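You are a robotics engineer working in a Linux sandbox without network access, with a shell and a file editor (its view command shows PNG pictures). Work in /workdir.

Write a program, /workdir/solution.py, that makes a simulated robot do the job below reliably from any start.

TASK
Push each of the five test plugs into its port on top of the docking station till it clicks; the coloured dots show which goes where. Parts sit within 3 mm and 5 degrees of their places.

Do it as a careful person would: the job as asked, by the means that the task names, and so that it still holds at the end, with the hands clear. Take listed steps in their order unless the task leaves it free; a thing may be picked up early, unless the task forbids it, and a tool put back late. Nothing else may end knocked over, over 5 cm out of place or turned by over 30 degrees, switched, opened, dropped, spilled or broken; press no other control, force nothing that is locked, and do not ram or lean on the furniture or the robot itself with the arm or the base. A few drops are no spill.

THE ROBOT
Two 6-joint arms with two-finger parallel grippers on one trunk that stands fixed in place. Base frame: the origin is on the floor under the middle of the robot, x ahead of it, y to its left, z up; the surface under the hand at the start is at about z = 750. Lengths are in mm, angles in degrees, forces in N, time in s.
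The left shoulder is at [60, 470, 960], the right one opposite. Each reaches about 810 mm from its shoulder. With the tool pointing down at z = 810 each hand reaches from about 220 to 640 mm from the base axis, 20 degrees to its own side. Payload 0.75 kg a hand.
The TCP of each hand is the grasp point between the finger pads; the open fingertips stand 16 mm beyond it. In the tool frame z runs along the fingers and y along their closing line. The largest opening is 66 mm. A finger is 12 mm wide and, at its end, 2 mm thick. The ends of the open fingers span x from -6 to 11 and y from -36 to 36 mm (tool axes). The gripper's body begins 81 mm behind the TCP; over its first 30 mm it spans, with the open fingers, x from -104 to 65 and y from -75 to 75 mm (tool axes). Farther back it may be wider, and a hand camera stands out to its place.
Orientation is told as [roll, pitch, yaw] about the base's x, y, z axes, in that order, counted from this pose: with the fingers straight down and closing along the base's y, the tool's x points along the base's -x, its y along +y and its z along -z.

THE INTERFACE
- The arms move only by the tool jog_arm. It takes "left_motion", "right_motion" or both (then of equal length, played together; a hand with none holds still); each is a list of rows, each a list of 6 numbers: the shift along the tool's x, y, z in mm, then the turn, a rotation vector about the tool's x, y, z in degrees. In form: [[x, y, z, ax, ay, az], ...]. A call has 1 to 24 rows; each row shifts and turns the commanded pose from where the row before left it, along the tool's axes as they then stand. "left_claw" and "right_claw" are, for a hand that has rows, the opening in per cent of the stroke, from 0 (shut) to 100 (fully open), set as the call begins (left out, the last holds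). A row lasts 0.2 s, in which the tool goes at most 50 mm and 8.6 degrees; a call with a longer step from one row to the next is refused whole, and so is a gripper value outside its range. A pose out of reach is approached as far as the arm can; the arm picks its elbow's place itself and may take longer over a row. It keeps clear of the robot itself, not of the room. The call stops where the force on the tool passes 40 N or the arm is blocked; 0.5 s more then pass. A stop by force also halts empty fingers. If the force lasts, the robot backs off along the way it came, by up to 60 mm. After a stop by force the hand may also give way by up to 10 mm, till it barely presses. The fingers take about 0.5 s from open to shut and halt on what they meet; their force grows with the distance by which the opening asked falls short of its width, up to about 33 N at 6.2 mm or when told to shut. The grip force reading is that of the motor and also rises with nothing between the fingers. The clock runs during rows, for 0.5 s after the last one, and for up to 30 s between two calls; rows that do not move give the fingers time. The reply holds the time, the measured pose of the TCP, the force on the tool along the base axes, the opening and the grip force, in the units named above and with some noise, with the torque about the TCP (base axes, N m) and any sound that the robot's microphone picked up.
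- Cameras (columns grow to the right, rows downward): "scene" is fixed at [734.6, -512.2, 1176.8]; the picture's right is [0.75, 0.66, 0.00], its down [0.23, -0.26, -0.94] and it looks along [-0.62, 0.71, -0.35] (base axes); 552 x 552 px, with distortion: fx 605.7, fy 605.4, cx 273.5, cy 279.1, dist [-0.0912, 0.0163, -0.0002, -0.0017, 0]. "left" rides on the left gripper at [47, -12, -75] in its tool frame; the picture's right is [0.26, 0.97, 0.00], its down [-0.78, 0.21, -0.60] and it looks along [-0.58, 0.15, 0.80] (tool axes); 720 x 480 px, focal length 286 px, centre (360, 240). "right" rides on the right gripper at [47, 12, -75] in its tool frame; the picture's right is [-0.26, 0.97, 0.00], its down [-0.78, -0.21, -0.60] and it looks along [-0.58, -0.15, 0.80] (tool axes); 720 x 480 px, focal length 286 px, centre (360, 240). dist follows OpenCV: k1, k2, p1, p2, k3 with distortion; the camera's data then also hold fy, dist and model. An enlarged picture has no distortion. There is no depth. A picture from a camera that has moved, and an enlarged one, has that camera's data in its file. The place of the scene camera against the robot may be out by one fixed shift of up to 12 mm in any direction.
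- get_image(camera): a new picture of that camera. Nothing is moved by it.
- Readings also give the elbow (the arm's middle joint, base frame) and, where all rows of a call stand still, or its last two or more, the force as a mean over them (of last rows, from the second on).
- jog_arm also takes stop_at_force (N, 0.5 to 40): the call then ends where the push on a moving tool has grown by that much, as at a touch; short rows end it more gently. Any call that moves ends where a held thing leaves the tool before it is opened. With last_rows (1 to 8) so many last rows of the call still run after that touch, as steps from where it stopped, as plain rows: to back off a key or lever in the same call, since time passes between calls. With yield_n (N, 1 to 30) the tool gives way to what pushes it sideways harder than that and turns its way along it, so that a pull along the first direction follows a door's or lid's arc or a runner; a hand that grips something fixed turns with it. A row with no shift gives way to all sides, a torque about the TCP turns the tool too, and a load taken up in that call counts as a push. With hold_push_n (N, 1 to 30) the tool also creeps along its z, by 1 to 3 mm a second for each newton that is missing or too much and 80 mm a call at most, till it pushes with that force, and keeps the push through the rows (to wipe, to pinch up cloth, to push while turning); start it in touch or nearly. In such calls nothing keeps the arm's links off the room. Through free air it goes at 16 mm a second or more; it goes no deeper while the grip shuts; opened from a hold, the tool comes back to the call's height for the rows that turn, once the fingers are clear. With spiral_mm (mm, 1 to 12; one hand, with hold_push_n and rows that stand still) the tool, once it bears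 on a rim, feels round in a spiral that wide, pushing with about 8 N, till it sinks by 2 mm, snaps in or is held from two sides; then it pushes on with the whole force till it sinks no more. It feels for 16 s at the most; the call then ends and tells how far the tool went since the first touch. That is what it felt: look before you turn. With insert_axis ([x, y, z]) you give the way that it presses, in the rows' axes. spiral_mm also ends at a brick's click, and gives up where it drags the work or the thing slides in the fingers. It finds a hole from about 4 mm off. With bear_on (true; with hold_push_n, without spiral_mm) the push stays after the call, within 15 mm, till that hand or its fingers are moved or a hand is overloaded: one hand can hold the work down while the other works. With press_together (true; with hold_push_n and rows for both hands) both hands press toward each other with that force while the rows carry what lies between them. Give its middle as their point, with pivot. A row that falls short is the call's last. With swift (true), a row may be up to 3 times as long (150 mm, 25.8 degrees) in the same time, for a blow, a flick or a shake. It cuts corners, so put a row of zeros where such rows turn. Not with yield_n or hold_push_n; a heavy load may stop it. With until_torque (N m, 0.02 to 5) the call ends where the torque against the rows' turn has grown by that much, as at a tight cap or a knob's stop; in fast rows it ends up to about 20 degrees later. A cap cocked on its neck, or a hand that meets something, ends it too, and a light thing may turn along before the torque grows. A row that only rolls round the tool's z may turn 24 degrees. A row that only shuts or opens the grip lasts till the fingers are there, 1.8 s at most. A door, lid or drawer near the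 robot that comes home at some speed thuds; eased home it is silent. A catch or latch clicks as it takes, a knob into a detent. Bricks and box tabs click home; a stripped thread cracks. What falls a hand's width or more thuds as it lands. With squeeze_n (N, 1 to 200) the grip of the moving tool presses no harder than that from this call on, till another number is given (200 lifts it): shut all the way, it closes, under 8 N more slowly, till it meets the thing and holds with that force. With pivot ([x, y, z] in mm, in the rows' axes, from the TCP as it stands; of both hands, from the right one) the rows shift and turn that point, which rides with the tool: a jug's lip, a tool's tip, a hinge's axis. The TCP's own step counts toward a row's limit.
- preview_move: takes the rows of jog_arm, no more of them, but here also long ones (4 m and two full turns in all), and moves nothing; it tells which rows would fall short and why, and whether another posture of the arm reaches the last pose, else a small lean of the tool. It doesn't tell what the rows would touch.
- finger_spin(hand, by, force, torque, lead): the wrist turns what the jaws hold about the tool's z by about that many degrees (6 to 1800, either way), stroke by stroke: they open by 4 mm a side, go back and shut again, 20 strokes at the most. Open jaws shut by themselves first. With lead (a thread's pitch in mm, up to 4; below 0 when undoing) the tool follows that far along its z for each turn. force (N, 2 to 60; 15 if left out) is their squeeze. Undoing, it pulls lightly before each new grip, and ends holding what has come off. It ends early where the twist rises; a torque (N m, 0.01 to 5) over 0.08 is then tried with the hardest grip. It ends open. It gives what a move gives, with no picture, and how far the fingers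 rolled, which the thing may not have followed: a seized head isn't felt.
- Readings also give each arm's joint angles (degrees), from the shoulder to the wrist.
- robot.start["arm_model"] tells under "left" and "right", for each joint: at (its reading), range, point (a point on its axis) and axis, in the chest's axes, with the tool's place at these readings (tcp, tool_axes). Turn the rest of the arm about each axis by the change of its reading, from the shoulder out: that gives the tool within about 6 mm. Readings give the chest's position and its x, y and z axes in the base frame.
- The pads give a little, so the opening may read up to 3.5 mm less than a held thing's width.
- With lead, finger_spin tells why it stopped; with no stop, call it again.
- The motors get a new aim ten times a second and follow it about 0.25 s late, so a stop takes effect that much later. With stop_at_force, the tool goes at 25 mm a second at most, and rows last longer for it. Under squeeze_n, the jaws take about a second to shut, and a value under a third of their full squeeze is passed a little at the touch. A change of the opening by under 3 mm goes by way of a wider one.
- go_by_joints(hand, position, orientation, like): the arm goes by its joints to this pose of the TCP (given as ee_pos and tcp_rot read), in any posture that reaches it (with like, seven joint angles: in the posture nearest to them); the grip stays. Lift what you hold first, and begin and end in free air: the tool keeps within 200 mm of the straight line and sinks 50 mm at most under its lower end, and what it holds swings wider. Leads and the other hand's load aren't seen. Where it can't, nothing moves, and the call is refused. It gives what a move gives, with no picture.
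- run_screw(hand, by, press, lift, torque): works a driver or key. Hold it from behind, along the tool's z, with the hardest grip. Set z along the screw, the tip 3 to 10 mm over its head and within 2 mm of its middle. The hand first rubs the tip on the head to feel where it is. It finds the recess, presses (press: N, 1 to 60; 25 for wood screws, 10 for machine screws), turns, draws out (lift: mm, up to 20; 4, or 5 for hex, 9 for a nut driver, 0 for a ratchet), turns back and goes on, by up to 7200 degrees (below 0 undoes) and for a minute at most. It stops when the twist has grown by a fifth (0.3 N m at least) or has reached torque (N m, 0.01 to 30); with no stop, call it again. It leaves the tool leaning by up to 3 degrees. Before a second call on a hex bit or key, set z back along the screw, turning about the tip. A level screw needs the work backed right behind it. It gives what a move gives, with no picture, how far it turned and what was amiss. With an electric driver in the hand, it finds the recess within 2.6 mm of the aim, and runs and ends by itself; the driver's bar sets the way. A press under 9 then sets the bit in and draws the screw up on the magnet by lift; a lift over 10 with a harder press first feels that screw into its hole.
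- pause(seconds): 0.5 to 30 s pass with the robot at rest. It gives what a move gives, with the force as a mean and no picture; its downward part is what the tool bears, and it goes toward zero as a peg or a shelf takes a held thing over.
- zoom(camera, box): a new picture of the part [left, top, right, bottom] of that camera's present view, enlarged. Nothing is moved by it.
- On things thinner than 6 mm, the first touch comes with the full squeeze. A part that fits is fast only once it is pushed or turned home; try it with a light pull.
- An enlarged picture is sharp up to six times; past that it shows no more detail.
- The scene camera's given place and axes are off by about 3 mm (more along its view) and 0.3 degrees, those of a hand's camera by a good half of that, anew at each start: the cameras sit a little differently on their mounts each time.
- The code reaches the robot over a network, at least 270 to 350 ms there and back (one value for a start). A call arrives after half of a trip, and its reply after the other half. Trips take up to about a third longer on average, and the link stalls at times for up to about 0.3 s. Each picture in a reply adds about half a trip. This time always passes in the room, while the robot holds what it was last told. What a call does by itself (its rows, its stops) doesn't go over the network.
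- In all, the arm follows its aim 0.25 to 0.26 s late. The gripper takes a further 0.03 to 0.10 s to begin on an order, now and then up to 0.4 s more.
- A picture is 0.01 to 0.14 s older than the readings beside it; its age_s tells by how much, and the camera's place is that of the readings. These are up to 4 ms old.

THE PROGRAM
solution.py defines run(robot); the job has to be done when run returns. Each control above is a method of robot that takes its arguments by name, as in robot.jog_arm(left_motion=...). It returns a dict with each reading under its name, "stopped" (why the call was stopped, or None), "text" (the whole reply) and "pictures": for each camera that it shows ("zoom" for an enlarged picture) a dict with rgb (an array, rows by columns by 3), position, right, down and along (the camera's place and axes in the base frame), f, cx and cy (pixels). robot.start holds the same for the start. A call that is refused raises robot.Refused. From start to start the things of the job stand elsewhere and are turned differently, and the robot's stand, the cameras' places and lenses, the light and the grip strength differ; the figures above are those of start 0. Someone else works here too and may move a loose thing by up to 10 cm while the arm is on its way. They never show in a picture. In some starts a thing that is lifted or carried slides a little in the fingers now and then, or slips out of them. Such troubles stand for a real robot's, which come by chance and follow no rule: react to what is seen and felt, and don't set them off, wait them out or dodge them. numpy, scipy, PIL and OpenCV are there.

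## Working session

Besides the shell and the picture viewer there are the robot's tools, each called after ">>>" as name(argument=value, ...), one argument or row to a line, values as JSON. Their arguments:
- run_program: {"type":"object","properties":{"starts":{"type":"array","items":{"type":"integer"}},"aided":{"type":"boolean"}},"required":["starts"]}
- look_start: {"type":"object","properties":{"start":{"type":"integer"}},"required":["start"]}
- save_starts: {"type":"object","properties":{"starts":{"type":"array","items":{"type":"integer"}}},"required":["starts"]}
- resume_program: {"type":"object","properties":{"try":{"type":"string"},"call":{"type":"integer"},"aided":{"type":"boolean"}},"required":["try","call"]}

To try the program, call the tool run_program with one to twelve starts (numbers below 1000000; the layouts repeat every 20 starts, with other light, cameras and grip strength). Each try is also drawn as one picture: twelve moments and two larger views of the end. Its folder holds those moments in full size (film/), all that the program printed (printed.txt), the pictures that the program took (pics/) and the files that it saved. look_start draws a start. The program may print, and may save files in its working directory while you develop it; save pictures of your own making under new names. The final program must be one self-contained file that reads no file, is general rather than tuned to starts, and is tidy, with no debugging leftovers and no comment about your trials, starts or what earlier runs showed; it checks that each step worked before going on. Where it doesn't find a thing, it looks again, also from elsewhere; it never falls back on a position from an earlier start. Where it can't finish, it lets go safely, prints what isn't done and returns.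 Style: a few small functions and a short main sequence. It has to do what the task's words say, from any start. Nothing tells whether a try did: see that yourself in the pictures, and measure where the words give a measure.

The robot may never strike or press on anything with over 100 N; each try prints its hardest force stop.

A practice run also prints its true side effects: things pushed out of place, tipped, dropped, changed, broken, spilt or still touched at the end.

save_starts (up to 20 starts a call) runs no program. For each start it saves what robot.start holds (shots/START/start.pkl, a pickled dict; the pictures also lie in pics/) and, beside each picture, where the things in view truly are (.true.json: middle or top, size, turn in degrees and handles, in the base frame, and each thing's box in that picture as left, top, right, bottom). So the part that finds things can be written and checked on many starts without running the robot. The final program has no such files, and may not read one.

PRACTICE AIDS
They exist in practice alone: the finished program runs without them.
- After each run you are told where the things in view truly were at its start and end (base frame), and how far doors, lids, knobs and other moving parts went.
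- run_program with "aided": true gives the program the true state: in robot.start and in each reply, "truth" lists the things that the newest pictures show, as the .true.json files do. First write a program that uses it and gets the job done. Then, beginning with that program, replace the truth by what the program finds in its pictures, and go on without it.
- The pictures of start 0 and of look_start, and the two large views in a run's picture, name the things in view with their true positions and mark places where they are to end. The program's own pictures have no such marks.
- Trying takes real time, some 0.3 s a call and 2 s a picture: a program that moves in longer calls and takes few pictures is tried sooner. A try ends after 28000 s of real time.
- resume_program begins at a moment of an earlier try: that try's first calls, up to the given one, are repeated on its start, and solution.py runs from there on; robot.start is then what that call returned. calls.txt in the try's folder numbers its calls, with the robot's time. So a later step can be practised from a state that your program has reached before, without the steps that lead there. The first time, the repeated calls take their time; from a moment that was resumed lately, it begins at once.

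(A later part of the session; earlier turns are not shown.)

```bash
cd /workdir; cat src/p1_base.py src/dbg.py src/p2_see.py src/p2b_plug.py
```

```text
"""Pushes the five test plugs into their ports on the docking station.

Lengths are in mm, angles in degrees, poses are 4 x 4 matrices. The arms are calibrated against
the dock, and each plug is measured on the table, in the fingers and above its port.
"""
import functools
import itertools
import re
from collections import namedtuple

import cv2
import numpy as np
from scipy.ndimage import gaussian_filter1d, map_coordinates
from scipy.optimize import least_squares
from scipy.spatial.transform import Rotation

TABLE_Z = 750.0
DOCK_HEIGHT, RACK_HEIGHT = 86.0, 22.0
UP = np.array([0.0, 0.0, 1.0])
DOWN = np.diag([-1.0, 1.0, -1.0])

# A plug's frame: origin where the tip leaves the body, z towards its back, x along its wide side.
# The dock's frame: origin in the middle of its top, y along the row of ports, z up.
# A colour is its hue, how far the hue may be off, and its least saturation.
Kind = namedtuple("Kind", "body tip port_y rim colour")
KINDS = {
    "green": Kind((15.0, 14.0, 30.0), (11.7, 8.0, 13.0), 0.0, (5.0, 6.97), (130, 50, 0.12)),
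    "yellow": Kind((21.0, 12.0, 28.0), (14.0, 4.5, 9.0), 45.0, (3.2, 8.13), (51, 12, 0.35)),
    "blue": Kind((14.0, 8.0, 27.0), (8.3, 2.5, 7.0), -45.0, (2.2, 5.23), (218, 18, 0.3)),
    "red": Kind((18.0, 9.0, 34.0), (12.0, 4.5, 9.0), 90.0, (3.2, 7.11), (0, 17, 0.35)),
    "white": Kind((11.0, 11.0, 28.0), (3.5, 3.5, 14.0), -90.0, (2.63, 2.63), None),
}
RACK_SLOTS = {"red": 40.0, "blue": -40.0}


class Failed(Exception):
    """A step did not work out."""


# ---------------------------------------------------------------- geometry

inv = np.linalg.inv
norm = np.linalg.norm


def unit(v):
    return v / np.maximum(norm(v, axis=-1, keepdims=True), 1e-9)


def turn(vector):
    return Rotation.from_rotvec(np.array(vector, float), degrees=True).as_matrix()


def rotvec(R):
    return Rotation.from_matrix(R[:3, :3]).as_rotvec(degrees=True)


def frame(R=np.eye(3), p=(0, 0, 0)):
    T = np.eye(4)
    T[:3, :3], T[:3, 3] = R, p
    return T


def shift(x=0.0, y=0.0, z=0.0):
    return frame(p=(x, y, z))


def spin(x=0.0, y=0.0, z=0.0):
    return frame(turn([x, y, z]))


def apply(T, points):
    return np.asarray(points, float) @ T[:3, :3].T + T[:3, 3]


def nudged(T, step):
    """T turned about its own origin by step[:3] and shifted by step[3:], in the outer axes."""
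    return frame(turn(step[:3]) @ T[:3, :3], T[:3, 3] + step[3:])


def gap(A, B):
    """The step that nudges B onto A."""
    return np.r_[rotvec(A[:3, :3] @ B[:3, :3].T), A[:3, 3] - B[:3, 3]]


def between(A, B, length, angle):
    """The poses on the straight way from A to B, in steps of at most this length and angle."""
    step = gap(B, A)
    count = int(max(norm(step[3:]) / length, norm(step[:3]) / angle)) + 1
    return [nudged(A, step * i / count) for i in range(1, count + 1)]


def either(first, second):
    return second if first is None else first


def circle(count):
    a = np.linspace(0, 2 * np.pi, count, endpoint=False)
    return np.c_[np.cos(a), np.sin(a), 0 * a]


import pickle as _pk, time as _tm
_F = open('dbg.txt', 'w'); _PICS = []; _T = {'t': 0, 'tag': ''}
np.set_printoptions(precision=2, suppress=True, linewidth=200)
def trace(*a):
    print('%6.1f' % _T['t'], *[round(float(x), 2) if isinstance(x, (float, np.floating)) else x for x in a], file=_F, flush=True)
def keep(hand, view, picture, **more):
    n = len(_PICS); _PICS.append(n)
    _pk.dump(dict(hand=hand.name, q=hand.q, tool=hand.pose, pose=view.pose, errors=hand.errors, mount=hand.mount, width=hand.width, held=hand.held, t=_T['t'], tag=_T['tag'], truth=_T.get('truth'),
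                  picture={**{k: v for k, v in picture.items() if k != 'rgb'}, 'png': cv2.imencode('.png', picture['rgb'])[1]}), open('view%03d.pkl' % n, 'wb'))
    trace('   [view %d %s f=%d]' % (n, hand.name, view.f))
def note(hand, reply, n, options):
    _T['t'] = reply['time']
    if reply.get('truth'): _T['truth'] = reply['truth']
    extra = [l for l in reply['text'].splitlines() if not l.startswith(('time', 'left_', 'right_', 'chest', 'left joints', 'right joints'))]
    trace('      jog', hand.name[0], n, options or '', hand.pose[:3, 3], 'F', np.array(reply[hand.name + '_force']), 'w', hand.width, reply['stopped'] or '', ' | '.join(l for l in extra if not l.startswith('stopped')))

def tag(t):
    _T['tag'] = t; trace('==', t)
def tell(name):
    th = _T.get('truth')
    if th:
        d = [t['centre'] for t in th if 'dock' in t['name']]
        trace('   TRUTH', [(t['centre'], t['yaw'], t['tilt']) for t in th if t['name'].startswith(name)], 'dock', d)

# ---------------------------------------------------------------- pictures

class View:
    """A picture with the pose of its camera."""

    def __init__(self, picture, pose):
        self.rgb = np.asarray(picture["rgb"])
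        self.f = picture["f"]
        self.centre = np.array([picture["cx"], picture["cy"]]) - 0.5
        self.pose, self.eye = pose, pose[:3, 3]
        smooth = cv2.GaussianBlur(self.rgb.astype(np.float32) / 255, (0, 0), 0.7)
        self.hsv = cv2.cvtColor(smooth, cv2.COLOR_RGB2HSV)
        self.cache, self.screens = {}, []

    def project(self, points):
        c = (points - self.eye) @ self.pose[:3, :3]
        return c[..., :2] / np.maximum(c[..., 2:], 1.0) * self.f + self.centre

    def ray(self, uv):
        d = (np.asarray(uv, float) - self.centre) / self.f
        return np.concatenate([d, np.ones(d.shape[:-1] + (1,))], -1) @ self.pose[:3, :3].T

    def at_height(self, uv, z):
        d = self.ray(uv)
        return self.eye + d * (z - self.eye[2]) / np.minimum(d[..., 2:], -1e-3)

    def scale(self, point):
        """Pixels per mm at the point."""
        return self.f / max((point - self.eye) @ self.pose[:3, 2], 1.0)

    def sample(self, image, points):
        uv = self.project(points)
        return map_coordinates(image, [uv[..., 1], uv[..., 0]], output=float, order=1)

    def inside(self, uv, margin=4):
        return ((uv > margin) & (uv < np.array(self.rgb.shape[1::-1]) - 1 - margin)).all(-1)

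    def screen(self, points, face=np.eye(4)):
        """Notes a thing in the way: the hull of the points, which lies beyond the plane z = 0 of `face`."""
        self.screens.append((silhouette(self.project(points), self.rgb.shape[:2]), inv(face)))

    def hidden(self, points):
        hidden = ~self.inside(self.project(points))
        for mask, to_face in self.screens:
            beyond = (apply(to_face, points)[:, 2] > 2) | (apply(to_face, self.eye)[2] > 0)
            hidden |= beyond & (self.sample(mask, points) > 0.5)
        return hidden

    def across(self, points, normals):
        """For edges in the planes through the eye with these normals: their pixels, their normals
        in the picture and the pixels per mm across them."""
        n = normals @ self.pose[:3, :2]
        depth = np.maximum((points - self.eye) @ self.pose[:3, 2], 1.0)
        return self.project(points), unit(n), self.f / depth / np.maximum(norm(n, axis=1), 0.1)


def silhouette(uv, size):
    hull = cv2.convexHull(np.round(uv * 16).astype(np.int32))
    return cv2.fillConvexPoly(np.zeros(size, np.uint8), hull, 255, cv2.LINE_AA, 4).astype(np.float32) / 255


def camera_pose(picture):
    axes = np.array([picture["right"], picture["down"], picture["along"]]).T
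    return frame(Rotation.from_matrix(axes).as_matrix(), picture["position"])


def profiles(image, uv, normals, reach):
    """Samples the image every half pixel along the normals."""
    s = np.arange(-2 * reach - 5, 2 * reach + 5, 0.5)
    at = uv[:, None] + s[:, None] * normals[:, None]
    return s, map_coordinates(image, [at[..., 1], at[..., 0]], output=float, order=1, mode="nearest")


def peaks(response, s, reach, gate=1.0):
    """The place and the height of the best peak near the middle of each profile."""
    rows = np.arange(len(response))
    i = (response * gate * np.exp(-0.5 * (s / reach) ** 2)).argmax(1)
    height = (response * gate)[rows, i]
    for _ in range(3):
        i = np.clip(i, 2, len(s) - 3)
        i = i + np.stack([response[rows, i + k] for k in (-1, 0, 1)]).argmax(0) - 1
    a, b, c = (response[rows, i + k] for k in (-1, 0, 1))
    place = s[i] + 0.5 * np.clip(0.5 * (a - c) / np.minimum(a - 2 * b + c, -1e-9), -1, 1)
    return place, height * (abs(place) < 2 * reach)


# Edge points of a model, found in a picture: each lies `miss` mm off along its normal, and a
# pixel there is 1 / scale mm. Blur makes bright edges (`swell`) seem to stand further out.
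Edges = namedtuple("Edges", "points normals miss scale swell")


def fit_pose(measure, pose, spread, reaches, noise=0.35, prior=None, axes=np.eye(4)):
    """Moves the pose until the edges that measure(pose, reach) finds lie on the model. `spread`
    is how far it may stray from the prior (else from where it began), about and along the axes.
    Returns the pose, the number of edge points that fit and their information matrix."""
    prior = pose if prior is None else prior
    stiff = np.kron(np.eye(2), axes[:3, :3].T) / np.array(spread, float)[:, None]
    stiff = np.block([[stiff.T @ stiff, np.zeros((6, 1))], [np.zeros(6), 1 / 0.3 ** 2]])
    for reach in reaches:
        e = measure(pose, reach)
        if len(e.miss) < 12:
            return pose, 0, stiff[:6, :6]
        J = np.c_[np.radians(np.cross(e.points - pose[:3, 3], e.normals)), e.normals]
        J = np.c_[J * e.scale[:, None], e.swell]
        step, astray = np.zeros(7), np.r_[gap(pose, prior), 0]
        for width in np.geomspace(max(reach * np.median(e.scale), 1), 2 * noise, 8):
            left = e.miss * e.scale - J @ step
            weight = 0.25 / noise ** 2 / (1 + (left / width) ** 2) ** 2
            info = J.T @ (J * weight[:, None]) + stiff
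            step = np.linalg.solve(info, J.T @ (weight * e.miss * e.scale) - stiff @ astray)
        pose = nudged(pose, step[:6])
    return pose, int((abs(left) < 2.5 * noise).sum()), inv(inv(info)[:6, :6])


def colour_mask(view, name, least):
    h, s, v = view.hsv.transpose(2, 0, 1)
    if name == "white":
        return (s < 0.2) & (v > 0.35)
    hue, width, _ = KINDS[name].colour
    return (abs((h - hue + 180) % 360 - 180) < min(width, 35)) & (s > least) & (v > 0.12)


def blobs(mask, least):
    """The outlines of the patches of a mask."""
    found = cv2.findContours(mask.astype(np.uint8), cv2.RETR_LIST, cv2.CHAIN_APPROX_NONE)[0]
    return [c[:, 0].astype(np.float32) for c in found if cv2.contourArea(c, True) < -least]


# ---------------------------------------------------------------- the dock

DOT_X, DOT_RADIUS, RIM_Z = -10.64, 3.64, 0.34
LABEL_X, LABEL_Z = -15.3, (-5.5, -32.5)


def dock_marks():
    """Rows of point, outward normal, face normal, and 1 for a thin line or 0 for an edge."""
    marks = []
    for name, kind in KINDS.items():
        (hx, hy), y = kind.rim, kind.port_y
        for n in circle(20):
            marks.append([*(n * DOT_RADIUS + [DOT_X, y, 0]), *n, *UP, 0])
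            if name == "white":
                marks.append([*(n * hx + [0, y, RIM_Z]), *n, *UP, 1])
        for s in (-1, 1) if name != "white" else ():
            marks += [[s * hx, y + t, RIM_Z, s, 0, 0, *UP, 1] for t in np.linspace(1.2 - hy, hy - 1.2, 9)]
            marks += [[t, y + s * hy, RIM_Z, 0, s, 0, *UP, 1] for t in np.linspace(1.2 - hx, hx - 1.2, 4)]
    for y, (z, s) in itertools.product(np.arange(-110, 111, 10), zip(LABEL_Z, (1, -1))):
        marks.append([LABEL_X, y, z, 0, 0, s, -1, 0, 0, 0])
    return np.array(marks, float)


DOCK_MARKS = dock_marks()


def dock_edges(view, dock, reach):
    points = apply(dock, DOCK_MARKS[:, :3])
    out, face = (DOCK_MARKS[:, k:k + 3] @ dock[:3, :3].T for k in (3, 6))
    sight = unit(points - view.eye)
    normals = unit(np.cross(np.cross(out, face), sight))
    normals *= np.sign((normals * out).sum(1))[:, None]
    uv, n, scale = view.across(points, normals)
    seen = ~view.hidden(points) & ((sight * face).sum(1) < -0.17)
    size = np.median(scale[seen]) if seen.any() else 1.0
    reach, line, blur = max(reach * size, 1.2), DOCK_MARKS[:, 9] > 0, max(1.4, 0.5 * size)
    s, grey = profiles(view.rgb.max(2), uv, n, reach)
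    ridge = -gaussian_filter1d(grey, blur, order=2) * blur ** 2 * 3
    edge = -gaussian_filter1d(grey, 1.6, order=1) * 1.6
    place, height = peaks(np.where(line[:, None], ridge, edge), s, reach)
    seen &= height > 0.15 * (np.percentile(grey, 25, axis=1) + 15)
    return Edges(points[seen], normals[seen], (place / scale)[seen], scale[seen], ~line[seen])


def dot_spots(view, z):
    """Round patches of the dots' size and colours, as (name, place at height z)."""
    value = view.hsv[..., 2]
    bright = value > 0.7 * cv2.dilate(value, np.ones((7, 7)))
    spots = []
    for name in KINDS:
        for outline in blobs(colour_mask(view, name, 0.3) & bright, 3):
            flat = view.at_height(outline, z)
            middle, sides, _ = cv2.minAreaRect(flat[:, :2].astype(np.float32))
            if 3.5 < min(sides) and max(sides) < 11:
                spots.append((name, np.r_[middle, z]))
    return spots


def dock_guesses(view, expected, slack):
    """Level poses of the dock that put several dots on patches of their colours, best first."""
    spots = dot_spots(view, expected[2, 3])
    guesses = {}
    for (a, p), (b, q) in itertools.combinations(spots, 2):
        if a == b or not 0.8 < norm(p - q) / abs(KINDS[a].port_y - KINDS[b].port_y) < 1.25:
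            continue
        pitch = (p - q) / (KINDS[a].port_y - KINDS[b].port_y)
        middle = p - pitch * KINDS[a].port_y
        hits = [i for i, (c, r) in enumerate(spots) if norm(middle + pitch * KINDS[c].port_y - r) < 5]
        y = unit(pitch)
        pose = frame(np.c_[np.cross(y, UP), y, UP], middle) @ shift(x=-DOT_X)
        if norm(gap(pose, expected)) < slack:
            guesses[tuple(hits)] = pose
    best = sorted(guesses, key=len, reverse=True)[:5]
    return [(guesses[hits], [spots[i] for i in hits]) for hits in best]


def fit_dock(view, pose, spread, reaches, prior=None):
    return fit_pose(lambda T, reach: dock_edges(view, T, reach), pose, spread, reaches, prior=prior)


def find_dock(view, expected, slack):
    """The dock's pose as this picture shows it and its information matrix, or None."""
    fits = [fit_dock(view, expected, (2, 2, 2, 5, 5, 5), (3, 2, 1, 0.5, 0.4))]
    for pose, spots in dock_guesses(view, expected, slack):
        dots = np.array([[DOT_X, KINDS[name].port_y, 0] for name, _ in spots])
        uv = view.project(np.array([p for _, p in spots]))
        step = least_squares(lambda x: np.r_[(view.project(apply(nudged(pose, x), dots)) - uv).ravel(),
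                                             x[:3] / 3, x[3:] / 10], np.zeros(6)).x
        fits.append(fit_dock(view, nudged(pose, step), (4, 4, 4, 10, 10, 10), (1.5, 1, 0.6, 0.4)))
    pose, count, info = max(fits, key=lambda fit: fit[1])
    return (pose, info) if count >= 60 else None



def refit_dock(view, dock):
    """The dock's pose from a close view of as little as one port, or None."""
    fits = [fit_dock(view, shift(*step) @ dock, (0.4, 0.4, 1.2, 4, 4, 1.2), (2.5, 1.5, 1, 0.5, 0.4), dock)
            for step in [(0, 0, 0), *4.5 * circle(6)]]
    pose, count, _ = max(fits, key=lambda fit: fit[1])
    trace('   port', count, [f[1] for f in fits], gap(pose, dock))  #D
    return pose if count >= 24 else None


# ---------------------------------------------------------------- the plugs

ROUNDING, RING_Z = 1.2, 22.0


def body_core(name):
    """Points whose hull, grown by ROUNDING, is the plug's body."""
    w, t, length = np.array(KINDS[name].body) - 2 * ROUNDING
    if name == "white":
        rings = (w / 2 - 1.2, 0), (w / 2, 1.5), (w / 2, length)
        return np.vstack([circle(36) * r + UP * (z + ROUNDING) for r, z in rings])
    return np.array(list(itertools.product((-w / 2, w / 2), (-t / 2, t / 2), (ROUNDING, length + ROUNDING))))


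def tip_core(name):
    w, t, length = KINDS[name].tip
    if name == "white":
        return np.vstack([circle(12) * w / 2, circle(12) * w / 2 - UP * (length - 1)])
    return np.array(list(itertools.product((-w / 2, w / 2), (-t / 2, t / 2), (0, 1 - length))))


def outline(view, corners, grown):
    """Points on the outline of the corners' hull, about a mm apart, and their outward normals."""
    a = corners[cv2.convexHull(view.project(corners).astype(np.float32), returnPoints=False).ravel()]
    b = np.roll(a, -1, axis=0)
    normals = unit(np.cross(a - view.eye, b - view.eye))
    normals *= np.sign(((a - corners.mean(0)) * normals).sum(1))[:, None]
    ends = np.r_[0, np.cumsum(norm(b - a, axis=1))]
    at = np.arange(0.4, ends[-1], 0.8)
    i = np.searchsorted(ends, at) - 1
    return a[i] + unit(b - a)[i] * (at - ends[i])[:, None] + grown * normals[i], normals[i]


def likeness(view, name):
    """From 0 to 1, how well each pixel has the plug's colour."""
    if name not in view.cache:
        h, s, v = view.hsv.transpose(2, 0, 1)
        if name == "white":
            view.cache[name] = np.clip((0.3 - s) / 0.14, 0, 1) * np.clip((v - 0.2) / 0.25, 0, 1)
        else:
            hue, width, least = KINDS[name].colour
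            near = np.clip(2.5 - 2 * abs((h - hue + 180) % 360 - 180) / width, 0, 1)
            view.cache[name] = near * np.clip((s / least - 1) / 0.7, 0, 1) * np.clip((v - 0.05) / 0.08, 0, 1)
    return view.cache[name]


def filled(view, name, point):
    """The likeness with the lettering closed over, for a plug near this point."""
    size = min(int(view.scale(point)), 12) * 4 + 1
    if (name, size) not in view.cache:
        kernel = cv2.getStructuringElement(cv2.MORPH_ELLIPSE, (size, size))
        view.cache[name, size] = cv2.morphologyEx(likeness(view, name), cv2.MORPH_CLOSE, kernel)
    return view.cache[name, size]


def contrast_edges(view, points, normals, reach, colour=None):
    """The strongest changes of colour across the given edges; with `colour`, those that lead out of it."""
    uv, n, scale = view.across(points, normals)
    reach = max(reach * np.median(scale), 1.5)
    s = profiles(view.rgb[..., 0], uv, n, reach)[0]
    rgb = np.stack([profiles(view.rgb[..., k], uv, n, reach)[1] for k in range(3)])
    change = norm(gaussian_filter1d(rgb, 2.0, order=1), axis=0) * 2.0
    gate = 1 / (change + 10)
    if colour is not None:
        like = gaussian_filter1d(profiles(colour, uv, n, reach)[1], 2.0)
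        gate *= np.clip(np.roll(like, 6, axis=1) - np.roll(like, -6, axis=1), 0, 1)
    gate[:, :6] = gate[:, -6:] = 0
    place, height = peaks(change, s, reach, gate)
    seen = view.inside(uv) & (height > (0.3 if colour is None else 0.1))
    return Edges(points[seen], normals[seen], (place / scale)[seen], scale[seen], np.ones(seen.sum()))


def ring_edges(view, pose, reach):
    """The white plug's dark ring."""
    out = circle(48) @ pose[:3, :3].T
    points = apply(pose, circle(48) * KINDS["white"].body[0] / 2 + UP * RING_Z)
    sight = unit(points - view.eye)
    normals = unit(np.cross(np.cross(out, pose[:3, 2]), sight))
    uv, n, scale = view.across(points, normals)
    blur = 1.7 * np.median(scale)
    reach = max(reach * np.median(scale), 1.5)
    s, grey = profiles(view.rgb[..., 1], uv, n, reach + blur / 2)
    place, height = peaks(gaussian_filter1d(np.log(grey + 20), blur, order=2) * blur ** 2, s, reach)
    seen = view.inside(uv) & ((sight * out).sum(1) < -0.45) & (height > 0.12)
    return Edges(points[seen], normals[seen], (place / scale)[seen], scale[seen], np.zeros(seen.sum()))


def plug_edges(view, name, pose, reach):
    parts = [contrast_edges(view, *outline(view, apply(pose, body_core(name)), ROUNDING), reach, filled(view, name, pose[:3, 3]))]
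    if name == "white":
        pin, normals = outline(view, apply(pose, tip_core(name)), 0)
        along = apply(inv(pose), pin)[:, 2]
        shaft = (along < -3) & (along > 3 - KINDS[name].tip[2])
        parts += [ring_edges(view, pose, reach), contrast_edges(view, pin[shaft], normals[shaft], reach)]
    edges = Edges(*(np.concatenate(column) for column in zip(*parts)))
    shown = ~view.hidden(edges.points)
    return Edges(*(column[shown] for column in edges))


def resting_poses(name, floor):
    """The ways in which the plug can stand or lie on the table, in the rack or on top of the dock."""
    (w, t, _), tip = KINDS[name].body, KINDS[name].tip[2]
    standing = shift(z=tip / 2 if floor > TABLE_Z else RACK_HEIGHT if name in RACK_SLOTS else tip)
    flat, edgewise = shift(z=t / 2) @ spin(x=90), shift(z=w / 2) @ spin(y=90)
    if name == "white":
        rests = [spin(z=yaw) @ flat for yaw in range(0, 180, 10)] + [standing] * bool(floor > TABLE_Z)
    else:
        rests = [spin(z=yaw) @ rest for rest in (standing, flat, edgewise) for yaw in range(0, 180, 15)]
    return [shift(z=floor) @ rest for rest in rests]


def lying(pose):
    return abs(pose[2, 2]) < 0.7


def underside(name, pose):
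    return min(apply(pose, body_core(name))[:, 2].min() - ROUNDING, apply(pose, tip_core(name))[:, 2].min())


def body_middle(name, pose):
    return apply(pose, [0, 0, KINDS[name].body[2] / 2])


def matches(view, name, point, floor, slack):
    """Resting poses within `slack` mm of the point with how well they cover the plug's colour, best first."""
    centre, k, half = view.project(point), 1.5 / view.scale(point), 40
    far = half + int(1.5 * slack)
    colour = cv2.warpAffine(filled(view, name, point), np.c_[np.eye(2) * k, far - k * centre], (2 * far + 1,) * 2)
    found = []
    for rest in resting_poses(name, floor):
        middle = body_middle(name, rest)
        pose = shift(*view.at_height(centre, middle[2]) - middle) @ rest
        uv = view.project(outline(view, apply(pose, body_core(name)), ROUNDING)[0])
        inner = silhouette((uv - centre) * k + half, (2 * half + 1,) * 2)
        band = cv2.dilate(inner, np.ones((9, 9))) - inner
        scores = cv2.matchTemplate(colour, inner / (inner.sum() + 1) - band / (band.sum() + 1), cv2.TM_CCORR)
        _, score, _, at = cv2.minMaxLoc(scores)
        found.append((score, shift(*view.at_height(centre + (np.array(at) + half - far) / k, middle[2]) - middle) @ rest))
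    return sorted(found, key=lambda match: -match[0])


def markings(view, name, pose):
    """How well the picture bears out which faces are the lettered wide ones and which end has the tip."""
    (w, t, length), (tip_w, tip_t, tip) = KINDS[name].body, KINDS[name].tip
    eye, score = apply(inv(pose), view.eye), 0.0
    a, b = (g.ravel() for g in np.meshgrid(np.linspace(-0.3, 0.3, 9), np.linspace(0.15, 0.85, 21)))
    faces = (np.c_[w / 2 * np.sign(eye[0]) + 0 * a, a * t, b * length], -abs(unit(eye)[0])), \
            (np.c_[a * w, t / 2 * np.sign(eye[1]) + 0 * a, b * length], abs(unit(eye)[1]))
    for points, weight in faces if name != "white" else ():
        rgb = np.array([view.sample(view.rgb[..., k], apply(pose, points)) for k in range(3)])
        lettered = rgb.min(0).std() / (rgb.max(0).mean() + 5)
        score += (abs(weight) > 0.15) * 2.5 * weight * (min(lettered, 0.2) - 0.09)
    if pose[2, 2] > 0.7:
        return score
    around = outline(view, apply(pose, tip_core(name)), 2.5)[0]
    metal, beside = (view.sample(likeness(view, "white"), points).mean() for points in (
        apply(pose, np.c_[a * tip_w, a * tip_t, -(0.3 + 0.7 * b) * tip]), around[np.argsort(around @ pose[:3, 2])[:len(around) // 2]]))
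    return score + 0.4 * (metal - 0.4) - 0.35 * beside


def fit_plug(view, name, pose, spread, reaches, visible, **options):
    """The fitted pose, and the share of the plug's outline that the picture bears out; at least the
    share `visible` of it is expected to show."""
    pose, count, _ = fit_pose(lambda T, reach: plug_edges(view, name, T, reach), pose, spread, reaches, 0.6, **options)
    shown = ~view.hidden(outline(view, apply(pose, body_core(name)), ROUNDING)[0])
    return pose, count / (max(shown.sum(), visible * len(shown)) + (42 if name == "white" else 0))


def find_plug(view, name, point, floor, slack):
    """The pose of the plug that rests near the point, or None."""
    guesses, fits = [], []
    for score, pose in matches(view, name, point, floor, slack)[:16]:
        if score > 0.3 and len(guesses) < 4 and all(norm(gap(pose, other) * [1, 1, 1, 0, 0, 2]) > 20 for other in guesses):
            guesses.append(pose)
    guesses += [pose @ spin(z=90) for pose in guesses if name == "green"]
    guesses += [pose @ shift(z=KINDS[name].body[2]) @ spin(x=180) for pose in guesses if lying(pose)]
    for guess in guesses:
        for tilt in (0.8, 10) if lying(guess) else (1.0,):
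            spread = tilt, tilt, 10, 6, 6, 2.5 + tilt / 3 + 2 * (floor > TABLE_Z)
            pose, share = fit_plug(view, name, guess, spread, (2, 1.5, 1, 0.6, 0.5), 0.9)
            fits.append((share + markings(view, name, pose) - 0.02 * (tilt - 1), pose))
    score, pose = max(fits, key=lambda fit: fit[0], default=(0, None))
    trace('   find', name, score, pose is not None and pose[:3, 3], pose is not None and pose[:3, 2], np.array(sorted(f[0] for f in fits)[::-1][:5]))  #D
    return pose if score > 0.62 else None


def refit_plug(view, name, pose, spread, axes):
    """The pose of a plug that is within about `spread` of the given one, about and along the axes; or None."""
    starts = [np.zeros(6)] + [sign * step for step in np.diag(spread) if step.max() >= 3.5 for sign in (1, -1)]
    fits = []
    for step in starts:
        guess = nudged(pose, np.kron(np.eye(2), axes[:3, :3]) @ step)
        fits.append(fit_plug(view, name, guess, spread, (3, 2, 1.5, 1, 0.6, 0.5), 0.55, prior=pose, axes=axes))
        if fits[-1][1] > 0.9:
            break
    found, share = max(fits, key=lambda fit: fit[1] - 0.01 * norm(gap(fit[0], pose)[3:]))
    trace('   refit', name, share, len(fits), np.kron(np.eye(2), axes[:3, :3].T) @ gap(found, pose))  #D
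    return found if share > (0.33 if name == "white" else 0.5) else None


def nearest_twin(name, pose, other):
    """Of the poses in which the plug looks the same, the one nearest to the other."""
    twins = [pose @ spin(z=a) for a in range(0, 360, 2 if name == "white" else 180)]
    return max(twins, key=lambda twin: twin[:3, 0] @ other[:3, 0])


def likely_places(view, name, grid, floor):
    """The points of a level grid, 2 mm apart, where something with the plug's colour and size shows; likeliest first."""
    colour = view.sample(likeness(view, name), grid).astype(np.float32)
    spot = cv2.GaussianBlur(colour, (0, 0), 2.5) - cv2.GaussianBlur(colour, (0, 0), 8)
    peak = (spot == cv2.dilate(spot, np.ones((11, 11)))) & (spot > 0.17)
    points = [point for point in grid[peak][np.argsort(-spot[peak])] if not view.hidden(point + 14 * circle(8)).any()]
    fits = [matches(view, name, point, floor, 10)[0] for point in points[:8]]
    trace('   places', name, [(round(s, 2), body_middle(name, p).round()) for s, p in fits])  #D
    return [body_middle(name, pose) for score, pose in sorted(fits, key=lambda fit: -fit[0])[:3] if score > 0.4]


def wooden(view, points):
    """Which of the points show as the wooden table top."""
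    h, s, v = view.hsv.transpose(2, 0, 1)
    return (view.sample(((h > 5) & (h < 60) & (s > 0.12) & (v > 0.1)) * 1.0, points) > 0.5) & ~view.hidden(points)
```

```bash
cd /workdir; cat src/p3_arm.py src/p4_plan.py
```

```text
# ---------------------------------------------------------------- the arms

JOINTS = [0, 1, 3, 4, 5, 6]
STIFFNESS = np.array([3800, 3800, 4400, 2600, 2600, 1500])  # N mm per degree
STROKE, MAX_STRETCH, TRAVEL_Z = 66.0, 599.0, 930.0
# The outline of an open finger as its camera sees it, in the tool's axes with y counted from the pad.
FINGER_EDGES = [((10.3, -0.3, 15.4), (-0.7, -0.25, 15.5)), ((-0.7, -0.25, 15.5), (-11.5, 2.8, -14.0)),
                ((8.8, 2.8, 15.7), (14.3, 17.3, -14.0))]


def shell(low, high, pitch):
    """Points on the faces of a box."""
    axes = [np.linspace(a, b, int((b - a) / pitch) + 2) for a, b in zip(low, high)]
    grid = np.stack(np.meshgrid(*axes), -1).reshape(-1, 3)
    return np.unique(grid[((grid == low) | (grid == high)).any(1)], axis=0)


def finger_slice(z):
    back, front, thick = (np.interp(-z, [-16, 0, 14, 40, 55, 80], values) for values in (
        [-1, -6.5, -11.5, -21, -27, -20], [10.5, 12.5, 15, 23, 30, 20], [2.8, 10.5, 17, 26, 27, 27]))
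    return shell([back, 0, z], [front, thick, z], 7 if z > -25 else 13)


FINGER = np.vstack([finger_slice(z) for z in (16, 12, 8, 4, 0, -6, -12, -20, -28, -36, -44, -52, -60, -70, -80)])
BODY = np.vstack([shell([-35, -77, -112], [35, 77, -80], 16), shell([35, -22, -95], [68, 22, -68], 12),
                  shell([-114, -32, -152], [-58, 32, -103], 17), shell([-38, -35, -240], [38, 35, -112], 26)])


def finger(side, opening):
    return (FINGER + [0, opening / 2, 0]) * [1, side, 1]


def finger_edges(view, tool, width, reach):
    points, normals = [], []
    for side, ends in itertools.product((1, -1), FINGER_EDGES):
        a, b, inside = apply(tool, (np.array([*ends, (2, 4, 0)]) + [0, width / 2, 0]) * [1, side, 1])
        n = unit(np.cross(a - view.eye, b - view.eye))
        points += list(a + (b - a) * np.linspace(0.12, 0.88, 14)[:, None])
        normals += [n * np.sign((a - inside) @ n)] * 14
    dark = np.clip((0.4 - view.hsv[..., 1]) / 0.15, 0, 1) * np.clip((0.5 - view.hsv[..., 2]) / 0.15, 0, 1)
    return contrast_edges(view, np.array(points), np.array(normals), reach, dark)


def play(q):
    """How far the motors' aims are from the joints at rest: the middle of that range, and its half width.
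    Both grow with the load on the shoulder."""
    load = np.sin(np.radians(q[1]))
    return np.array([0, -1.6 * load, 0, 0, 0, 0]), np.array([0.16, 0.88 + 0.58 * load, 0.33, 0.13, 0.16, 0.13])


class Chain:
    """The kinematics of one arm: three joints that place the wrist and three that turn it."""

    def __init__(self, model, chest):
        self.axes = unit(np.array(model["axis"])[JOINTS]) @ chest[:3, :3].T
        self.points = apply(chest, np.array(model["point"])[JOINTS])
        tool_axes = Rotation.from_matrix(np.array(model["tool_axes"]).T).as_matrix()
        self.tool = chest @ frame(tool_axes, model["tcp"])
        self.limits = np.array(model["range"])[JOINTS]
        self.axes, self.points, self.tool = self.links(-np.array(model["at"])[JOINTS])
        self.shoulder, elbow, wrist = self.points[[1, 2, 4]]
        self.upper, self.fore = norm(elbow - self.shoulder), norm(wrist - elbow)
        self.wrist = apply(inv(self.tool), wrist)
        self.zero = self.arm_angles(self.links([0, 0, 90, 0, 0, 0])[1][4]) + [0, 0, 90]
        roll, pitch = self.axes[3:5]
        self.basis = Rotation.from_matrix(np.c_[roll, pitch, np.cross(roll, pitch)]).as_matrix()

    def links(self, q):
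        T, axes, points = np.eye(4), [], []
        for axis, point, R in zip(self.axes, self.points, turn(self.axes * np.array(q)[:, None])):
            axes.append(T[:3, :3] @ axis)
            points.append(apply(T, point))
            T = T @ frame(R, point - R @ point)
        return np.array(axes), np.array(points), T @ self.tool

    def forward(self, q):
        return self.links(q)[2]

    def stretch(self, pose):
        """How far the wrist is from the shoulder."""
        return norm(apply(pose, self.wrist) - self.shoulder)

    def arm_angles(self, wrist):
        d, a, b = wrist - self.shoulder, self.upper, self.fore
        r = norm(d)
        lift, bend = np.arccos(np.clip([(a * a + r * r - b * b) / (2 * a * r),
                                        (a * a + b * b - r * r) / (2 * a * b)], -1, 1))
        return np.degrees([np.arctan2(d[1], d[0]), np.arcsin(d[2] / r) + lift, bend])

    def inverse(self, pose):
        q = (self.arm_angles(apply(pose, self.wrist)) - self.zero) * [self.axes[0, 2], -1, -1]
        R = turn(self.axes[:3] * q[:, None])
        rest = (R[0] @ R[1] @ R[2]).T @ pose[:3, :3] @ self.tool[:3, :3].T
        return np.r_[q, Rotation.from_matrix(self.basis.T @ rest @ self.basis).as_euler("XYX", degrees=True)]


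class Hand:
    """One arm with its gripper and camera. Its poses are the calibrated ones."""

    def __init__(self, robot, name):
        start = robot.start
        self.robot, self.name = robot, name
        self.side = 1 if name == "left" else -1
        self.chain = Chain(start["arm_model"][name], frame(np.array(start["chest axes"]).T, start["chest position"]))
        self.mount = self.stated_mount = inv(self.read_pose(start)) @ camera_pose(start["pictures"][name])
        self.errors = np.zeros(9)           # of the six joint readings and of the camera's place
        self.q = self.chain.inverse(self.read_pose(start))
        self.aim = self.q + play(self.q)[0]  # the joint angles that the motors strive for
        self.clicked = False
        self.width = start[name + "_width"]
        self.held = None                    # the pose in the tool's frame of the plug that it holds

    def read_pose(self, reply):
        R = Rotation.from_euler("xyz", reply[self.name + "_tcp_rot"], degrees=True).as_matrix()
        return frame(R @ DOWN, reply[self.name + "_ee_pos"])

    @property
    def pose(self):
        return self.chain.forward(self.q + self.errors[:6])

    def camera(self, q, errors):
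        return self.chain.forward(q + errors[:6]) @ shift(*errors[6:]) @ self.mount

    def joints_for(self, pose):
        return self.chain.inverse(pose) - self.errors[:6]

    def look(self, at=None, span=None):
        """A picture; if a point is given, enlarged to show `span` mm around it."""
        if at is None:
            picture = self.robot.get_image(camera=self.name)["pictures"][self.name]
        else:
            picture = self.robot.zoom(camera=self.name, box=self.zoom_box(at, span))["pictures"]["zoom"]
        self.q = self.chain.inverse(camera_pose(picture) @ inv(self.stated_mount))
        view = View(picture, self.camera(self.q, self.errors))
        for side in 1, -1:
            face = self.pose @ spin(x=-90 * side) @ shift(z=self.width / 2)
            view.screen(apply(self.pose, finger(side, self.width)[FINGER[:, 2] > -40]), face)
        keep(self, view, picture)  #D
        return view

    def find_fingers(self):
        """Corrects the camera's place on the hand from where it sees the open fingers."""
        view = self.look(apply(self.pose, [0, 0, 5]), 90)
        tool, count, _ = fit_pose(lambda T, reach: finger_edges(view, T, self.width, reach), self.pose,
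                                  (0.15, 0.15, 0.15, 1.7, 1.3, 1.9), (3, 2, 1.5, 1, 0.7, 0.5), 0.5, axes=self.pose)
        trace('fingers', self.name, count, gap(inv(tool) @ view.pose, self.mount))  #D
        if count >= 40:
            self.mount = inv(tool) @ view.pose
        return count >= 40

    def zoom_box(self, point, span):
        whole = self.robot.start["pictures"][self.name]
        size = np.array(np.shape(whole["rgb"])[1::-1])
        c = apply(inv(self.camera(self.q, self.errors)), point)
        half = size / 2 * np.clip(span * whole["f"] / max(c[2], 1.0) / size[1], 1 / 6, 0.9)
        middle = np.clip(c[:2] / max(c[2], 1.0) * whole["f"] + [whole["cx"], whole["cy"]], half, size - half)
        return [int(round(x)) for x in np.r_[middle - half, middle + half]]

    def jog(self, rows, **options):
        """Tells why the call was stopped, if it was."""
        reply = self.robot.jog_arm(**{self.name + "_motion": rows}, **options)
        self.q, self.width = self.chain.inverse(self.read_pose(reply)), reply[self.name + "_width"]
        self.clicked |= bool(re.search("heard:.*(snap|click)", reply["text"]))
        if reply["stopped"]:
            self.aim = self.q
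        note(self, reply, len(rows), options)  #D
        return reply["stopped"]

    def steer(self, aims):
        """Takes the motors' aim through these joint angles, in a row each if that is allowed."""
        poses = [self.chain.forward(self.aim)]
        for self.aim in aims:
            poses += between(poses[-1], self.chain.forward(self.aim), 45, 8)
        rows = [np.r_[step[:3, 3], rotvec(step)].tolist() for step in inv(poses[:-1]) @ poses[1:]]
        for first in range(0, len(rows), 24):
            stopped = self.jog(rows[first:first + 24])
            if stopped:
                raise Failed(stopped)

    def follow(self, path):
        """Runs through joint angles, aiming ahead by what friction and sag hold back."""
        sag, friction = play(self.q)
        aims, last, turned, pull = [], self.q, self.q, np.clip((self.aim - sag - self.q) / friction, -1, 1)
        for q in path:
            moving = abs(q - last) > 0.04
            turned = np.where(moving & ((q - last) * pull < 0), last, turned)
            pull, last = np.where(moving, np.sign(q - last), pull), np.where(moving, q, last)
            sag, friction = play(q)
            aims.append(q + sag + pull * friction)
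        if aims:
            self.steer(aims)
            trace('      follow', self.name, 'xyz', gap(self.chain.forward(self.q), self.chain.forward(path[-1]))[3:], 'stretch', self.chain.stretch(self.pose))  #D
        sliding = (self.q - turned) * pull > 0.3
        self.aim = self.q + sag + np.where(sliding, pull * friction, np.clip(self.aim - sag - self.q, -friction, friction))

    def line(self, goal, pace=8.0):
        """Moves straight, `pace` mm a row."""
        self.follow([self.joints_for(pose) for pose in between(self.pose, goal, pace, 3)])

    def raised(self, pose, height):
        """The pose lifted to the height, and drawn in where the arm is too short for that."""
        pose = shift(z=max(height - pose[2, 3], 0)) @ pose
        inward = unit((self.chain.shoulder - pose[:3, 3]) * [1, 1, 0])
        return shift(*inward * max(self.chain.stretch(pose) - MAX_STRETCH, 0) * 1.1) @ pose

    def column(self, pose):
        """Joint angles from the pose up to the height of travel."""
        return [self.joints_for(self.raised(pose, z)) for z in np.arange(pose[2, 3], TRAVEL_Z + 5, 14)]

    def rise(self):
        self.follow(self.column(self.pose)[1:])

    def swing(self, goal):
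        """Goes to a far pose over the top of everything, gently at both ends."""
        self.rise()
        way = self.joints_for(self.raised(goal, TRAVEL_Z)) - self.q
        count = int((abs(way) / [2.0, 2.4, 3, 4, 4, 4.4]).max()) + 2
        ease = (1 - np.cos(np.pi * np.arange(1, count + 1) / count)) / 2
        poses = [self.chain.forward(self.q + self.errors[:6] + way * t) for t in ease]
        self.follow([self.joints_for(self.raised(pose, TRAVEL_Z - 10) if pose[2, 3] < TRAVEL_Z - 10 else pose) for pose in poses])
        self.follow(self.column(goal)[::-1])

    def settle(self, goal, point, across, along=3.0):
        """Moves to the goal, and corrects until this point of the tool is there: within so many mm
        across the vertical and along it."""
        for _ in range(5):
            self.line(goal, pace=5)
            miss = apply(goal, point) - apply(self.pose, point)
            trace('   miss', miss, gap(goal, self.pose)[:3])  #D
            if norm(miss[:2]) < across and abs(miss[2]) < along and norm(gap(goal, self.pose)[:3]) < 1.5:
                return

    def grip(self, opening, wait=3):
        self.jog([[0.0] * 6] * wait, **{self.name + "_claw": float(np.clip(100 * opening / STROKE, 0, 100))})

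    def give(self, point):
        """How far the motors' aim must lead the joints for each N that this point of the tool pushes
        down with, and where that shifts the aim of the point."""
        axes, points, tool = self.chain.links(self.q + self.errors[:6])
        levers = np.cross(axes, apply(tool, point) - points)
        angles = -levers[:, 2] / STIFFNESS
        return angles, np.radians(angles) @ levers

    def feel(self, way, spiral):
        """Creeps this way and feels round for a hole; tells whether it found one."""
        return bool(self.jog([[0.0] * 6] * 2, hold_push_n=10, spiral_mm=spiral, insert_axis=(way @ self.pose[:3, :3]).tolist()))

    def push(self, goal, point, force):
        """Pushes straight down at this point of the tool, which it keeps as near the goal as it can; then eases off."""
        q, angles = self.joints_for(goal), self.give(point)[0]
        sag, friction = play(q)
        aim = q + sag + force * angles + friction * np.clip(angles * 100, -1, 1)
        self.steer([*np.linspace(self.aim, aim, 9)[1:], aim])
        trace('   pushed', force, gap(self.pose, goal))  #D
        self.steer(np.linspace(self.aim, self.q + sag, 4)[1:])


def calibrate(hands, sightings, dock):
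    """Fits the hands' errors and the dock's place to all sightings of the dock; returns the dock and the misfit."""
    def unpack(x):
        return {hand: x[9 * i:9 * i + 9] for i, hand in enumerate(hands)}, nudged(dock, np.r_[0, 0, x[-4:]])

    def misfit(x):
        errors, place = unpack(x)
        seen = [weight @ gap(hand.camera(q, errors[hand]) @ in_camera, place) for hand, q, in_camera, weight in sightings]
        usual = [e / [1.5, 1.2, 2, 3, 2.5, 3.5, 0.4, 0.4, 0.4] for e in errors.values()]
        return np.concatenate(seen + usual + [[(place[2, 3] - TABLE_Z - DOCK_HEIGHT) / 1.0]])

    start = np.concatenate([hand.errors for hand in hands] + [np.zeros(4)])
    fit = least_squares(misfit, start, loss="soft_l1", f_scale=2.5)
    errors, dock = unpack(fit.x)
    for hand in hands:
        hand.errors = errors[hand]
    trace('calibrated', [h.errors for h in hands], dock[:3, 3], rotvec(dock), 'cost', fit.cost, len(sightings))  #D
    return dock, fit.cost


def sighting(hand, view, pose, info):
    """What calibrate needs of one fit of the dock, allowing for the arm's unmodelled play."""
    spread = inv(info) + np.diag(np.square([0.2, 0.2, 0.2, 0.7, 0.7, 0.7]))
    return hand, hand.q, inv(view.pose) @ pose, np.linalg.cholesky(inv(spread)).T


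# ---------------------------------------------------------------- planning

PLATFORM = (shift(-118, 0, 540), np.array([300.0, 700.0, 300.0]))
TABLE = (shift(500, 0, TABLE_Z - 500), np.array([2000.0, 2000.0, 500.0]))
HOVER = 30.0
PAD = np.array([3.5, 0.0, 7.0])
ALL_LEANS = -130, -110, -90, -70, -45, 0, 20, 45, 70, 90, 110, 130
# `grasp` is the tool's pose in the plug's frame; `target` is the plug's pose at the end.
Plan = namedtuple("Plan", "cost hand grasp opening target", defaults=[None] * 4)
NO_PLAN = Plan(np.inf)


def easiest(plans):
    return min(plans, key=lambda plan: plan.cost, default=NO_PLAN)


def distances(points, boxes):
    """From each point to the nearest box; below zero inside."""
    poses, halves = (np.array(column) for column in zip(*boxes))
    d = abs((points - poses[:, None, :3, 3]) @ poses[:, :3, :3]) - halves[:, None]
    return (np.sqrt(np.square(np.maximum(d, 0)).sum(2)) + np.minimum(d.max(2), 0)).min(0)


def room(tool, opening, boxes):
    """The clearance of the fingers from everything but the table, and that of the gripper's body."""
    fingers = np.vstack([finger(side, opening) for side in (1, -1)])
    return distances(apply(tool, fingers), boxes).min(), distances(apply(tool, BODY), boxes + [TABLE]).min()


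def plug_box(name, pose):
    (w, t, length), tip = KINDS[name].body, KINDS[name].tip[2]
    return pose @ shift(z=(length - tip) / 2), np.array([w, t, length + tip]) / 2


def dock_boxes(dock):
    return [(dock @ shift(z=-43), np.array([15, 125, 43.0])), (dock @ shift(z=-84), np.array([45, 85, 2.0])),
            (dock @ shift(z=-68), np.array([21, 76, 18.0]))]


def rack_boxes(rack):
    return [(rack @ shift(z=3), np.array([100, 26, 3.0])), (rack @ shift(z=11), np.array([97, 12, 11.0]))]


def port_pose(dock, name):
    """Where the plug is when it is home."""
    return dock @ shift(y=KINDS[name].port_y) @ spin(z=90)


def strain(hand, tool, opening, boxes):
    """How awkward it is to work at this pose of the tool; infinite if it cannot be done."""
    stretch = max(hand.chain.stretch(tool), hand.chain.stretch(shift(z=HOVER) @ tool) - 2)
    if stretch > MAX_STRETCH:
        return np.inf
    q = hand.joints_for(tool)
    margin = min(*(q - hand.chain.limits[:, 0] - 9), *(hand.chain.limits[:, 1] - q - 7), q[4] - 14, 115 - abs(q[3]))
    if margin < 0:
        return np.inf
    fingers, body = room(tool, opening, boxes)
    if fingers < 0.5 or body < 7 or (stretch > 585 and min(room(hand.raised(tool, tool[2, 3] + 70), opening, boxes)) < 3):
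        return np.inf
    return (max(stretch - 570, 0) / 12) ** 2 + max(7 - fingers, 0) ** 2 / 5 + max(25 - body, 0) ** 2 / 60 + max(14 - margin, 0) / 4


def headroom(name, pose, grasp, width):
    """How far the fingertips are above the plug's underside."""
    ends = apply(pose @ grasp, [[x, y, 16] for x in (-1, 10.5) for y in (-width / 2 - 3, width / 2 + 3)])
    return ends[:, 2].min() - underside(name, pose)


def off_table(name, pose, grasp, width):
    """The grasp of a plug at this pose, drawn back until the fingertips clear the table."""
    return inv(pose) @ shift(z=max(0.8 - headroom(name, pose, grasp, width), 0)) @ pose @ grasp


def from_above(tool):
    return abs(tool[2, 1]) < 0.4 and tool[2, 2] < -0.5


def squared(name, grasp):
    """What becomes of a grasp as the pads turn the plug flat and centre it; and the width held."""
    (w, t, length), tip = KINDS[name].body, KINDS[name].tip[2]
    line, pad = grasp[:3, 1], apply(grasp, PAD)
    k = abs(line).argmax()
    normal = unit(line * [1, 1, 0]) if name == "white" and k < 2 else np.eye(3)[k] * np.sign(line[k])
    pad -= normal * ((pad - UP * (length - tip) / 2) @ normal)
    R = turn(np.degrees(np.arccos(min(line @ normal, 1))) * unit(np.cross(line, normal))) @ grasp[:3, :3]
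    return frame(R, pad) @ shift(*-PAD), (w, t, length + tip)[k]


def grasps(name, pose, leans, skews=((0, 0),), holds=(10,)):
    """Grasps with the opening that they need. The tool leans from the plug's axis about its closing line,
    towards its camera if the lean is positive; it may be skewed across and about that axis; it holds the plug
    so far from its back."""
    for side, lean, (across, about), hold in itertools.product((0, 90, 180, 270), leans, skews, holds):
        grasp = shift(z=KINDS[name].body[2] - hold) @ spin(z=side + about) @ spin(x=across) @ spin(y=-lean) @ frame(DOWN) @ shift(*-PAD)
        square, width = squared(name, grasp)
        if from_above(pose @ grasp):
            width += 0.35 * abs(across) * (across != 90) + 0.15 * abs(about)
            yield off_table(name, pose, square if across == 90 else grasp, width), width


def flimsiness(name, grasp):
    """Counts against grasps that are askew, hold little of the plug, or hold it by its ends."""
    square, width = squared(name, grasp)
    askew = norm(gap(grasp, square)[:3])
    return askew / 8 + (6 if width > KINDS[name].body[2] else (norm(apply(square, PAD)[:2]) / 4) ** 2)


def steady_poses(name):
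    """The ways in which the plug can be left on the table."""
    (w, t, length), tip = KINDS[name].body, KINDS[name].tip[2]
    flat = [shift(z=t / 2) @ spin(x=a) for a in (90, -90)] + [shift(z=w / 2) @ spin(y=a) for a in (90, -90)]
    rests = [rest @ shift(z=(tip - length) / 2) for rest in flat] + [shift(z=tip)] * (name == "green")
    return [shift(z=TABLE_Z) @ rest for rest in rests]


class Planner:
    """Finds the easiest next move for one plug: into its port, or to a spot from where that can be done."""

    def __init__(self, hands, name, dock, boxes, spots=()):
        self.hands, self.name, self.dock, self.boxes, self.spots = hands, name, dock, boxes, spots
        self.ports, self.onward = {}, {}

    def takes(self, pose, choices, spares=((20, 0), (13, 0), (8, 0))):
        """`spares`: by how much the fingers open wider than they must, and how far off the middle they come down."""
        for (grasp, width), hand in itertools.product(choices, self.hands):
            plan = easiest(Plan(strain(hand, pose @ grasp @ shift(y=off), width + spare, self.boxes) + (20 - spare + 2 * abs(off)) / 4,
                                hand, grasp @ shift(y=off), width + spare) for spare, off in spares)
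            if plan.cost < np.inf:
                yield plan

    def into_port(self, plan):
        key = plan.hand, tuple(plan.grasp.round(1).ravel())
        if key not in self.ports:
            lean = np.degrees(np.arctan2(-plan.grasp[2, 0], -plan.grasp[2, 2]))
            extra = ((lean - 18) / 22) ** 2 + flimsiness(self.name, plan.grasp) if -25 < lean < 68 else np.inf
            opening = squared(self.name, plan.grasp)[1] + 10
            targets = [port_pose(self.dock, self.name) @ spin(z=a) for a in range(0, 360, 15 if self.name == "white" else 180)]
            self.ports[key] = easiest(Plan(extra + strain(plan.hand, T @ plan.grasp, opening, self.boxes), target=T) for T in targets)
        return plan._replace(cost=plan.cost + self.ports[key].cost, target=self.ports[key].target)

    def direct(self, pose, leans=(-10, 0, 10, 20, 30, 38, 45, 50, 55), **options):
        return easiest(map(self.into_port, self.takes(pose, grasps(self.name, pose, leans), **options)))

    def aside(self, plan, best=NO_PLAN):
        """The plan completed with where to set the plug down, unless `best` is as good."""
        square, width = squared(self.name, plan.grasp)
        for i, rest in enumerate(steady_poses(self.name)):
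            held = off_table(self.name, rest, square, width)
            grasp = plan.grasp @ inv(square) @ held
            base = plan.cost + flimsiness(self.name, grasp) + 3
            yaws = range(0, 360, 15 if lying(rest) else 45) if from_above(rest @ held) else ()
            for spot, yaw in itertools.product(self.spots, yaws):
                target, key = shift(*spot) @ spin(z=yaw) @ rest, (i, *spot, yaw)
                if base + self.onward.get(key, 0) < best.cost - 0.3:
                    cost = base + strain(plan.hand, target @ held, width + 14, self.boxes)
                    if cost < best.cost and key not in self.onward:
                        self.onward[key] = self.direct(target, (50,) if lying(rest) else (20,), spares=((20, 0),)).cost
                    if cost + self.onward.get(key, 0) < best.cost:
                        best = plan._replace(cost=cost + self.onward[key], grasp=grasp, target=target)
        return best

    def relay(self, pose):
        best, skews = NO_PLAN, [(90, 0), *itertools.product((0, 25, -25), (0, 15, -15))]
        plain = self.takes(pose, grasps(self.name, pose, ALL_LEANS))
        tricky = self.takes(pose, grasps(self.name, pose, ALL_LEANS, skews, (10, 20)), ((20, 0), (9, 0), (20, 8), (20, -8)))
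        for plans in (plain, tricky) if lying(pose) else (plain,):
            for plan in sorted(plans, key=lambda plan: plan.cost + flimsiness(self.name, plan.grasp))[:12]:
                best = self.aside(plan, best)
            if best.cost < 16:
                break
        return best

    def plan(self, pose):
        plan = self.direct(pose)
        return plan if plan.cost < 12 else easiest([plan, self.relay(pose)])

    def difficulty(self, pose):
        """A quick estimate of what it costs to get the plug home."""
        direct = self.direct(pose, (-10, 10, 30, 45, 55), spares=((20, 0), (11, 0))).cost
        if direct < 12:
            return direct
        take = easiest(self.takes(pose, grasps(self.name, pose, ALL_LEANS, holds=(10, 20)), ((14, 0),))).cost
        slanted = itertools.product(self.hands, grasps(self.name, shift(z=TRAVEL_Z), (50,)))
        port = easiest(self.into_port(Plan(0, hand, grasp)) for hand, (grasp, _) in slanted).cost
        return min(direct, 8 + min(take, 20) + min(port, 20))
```

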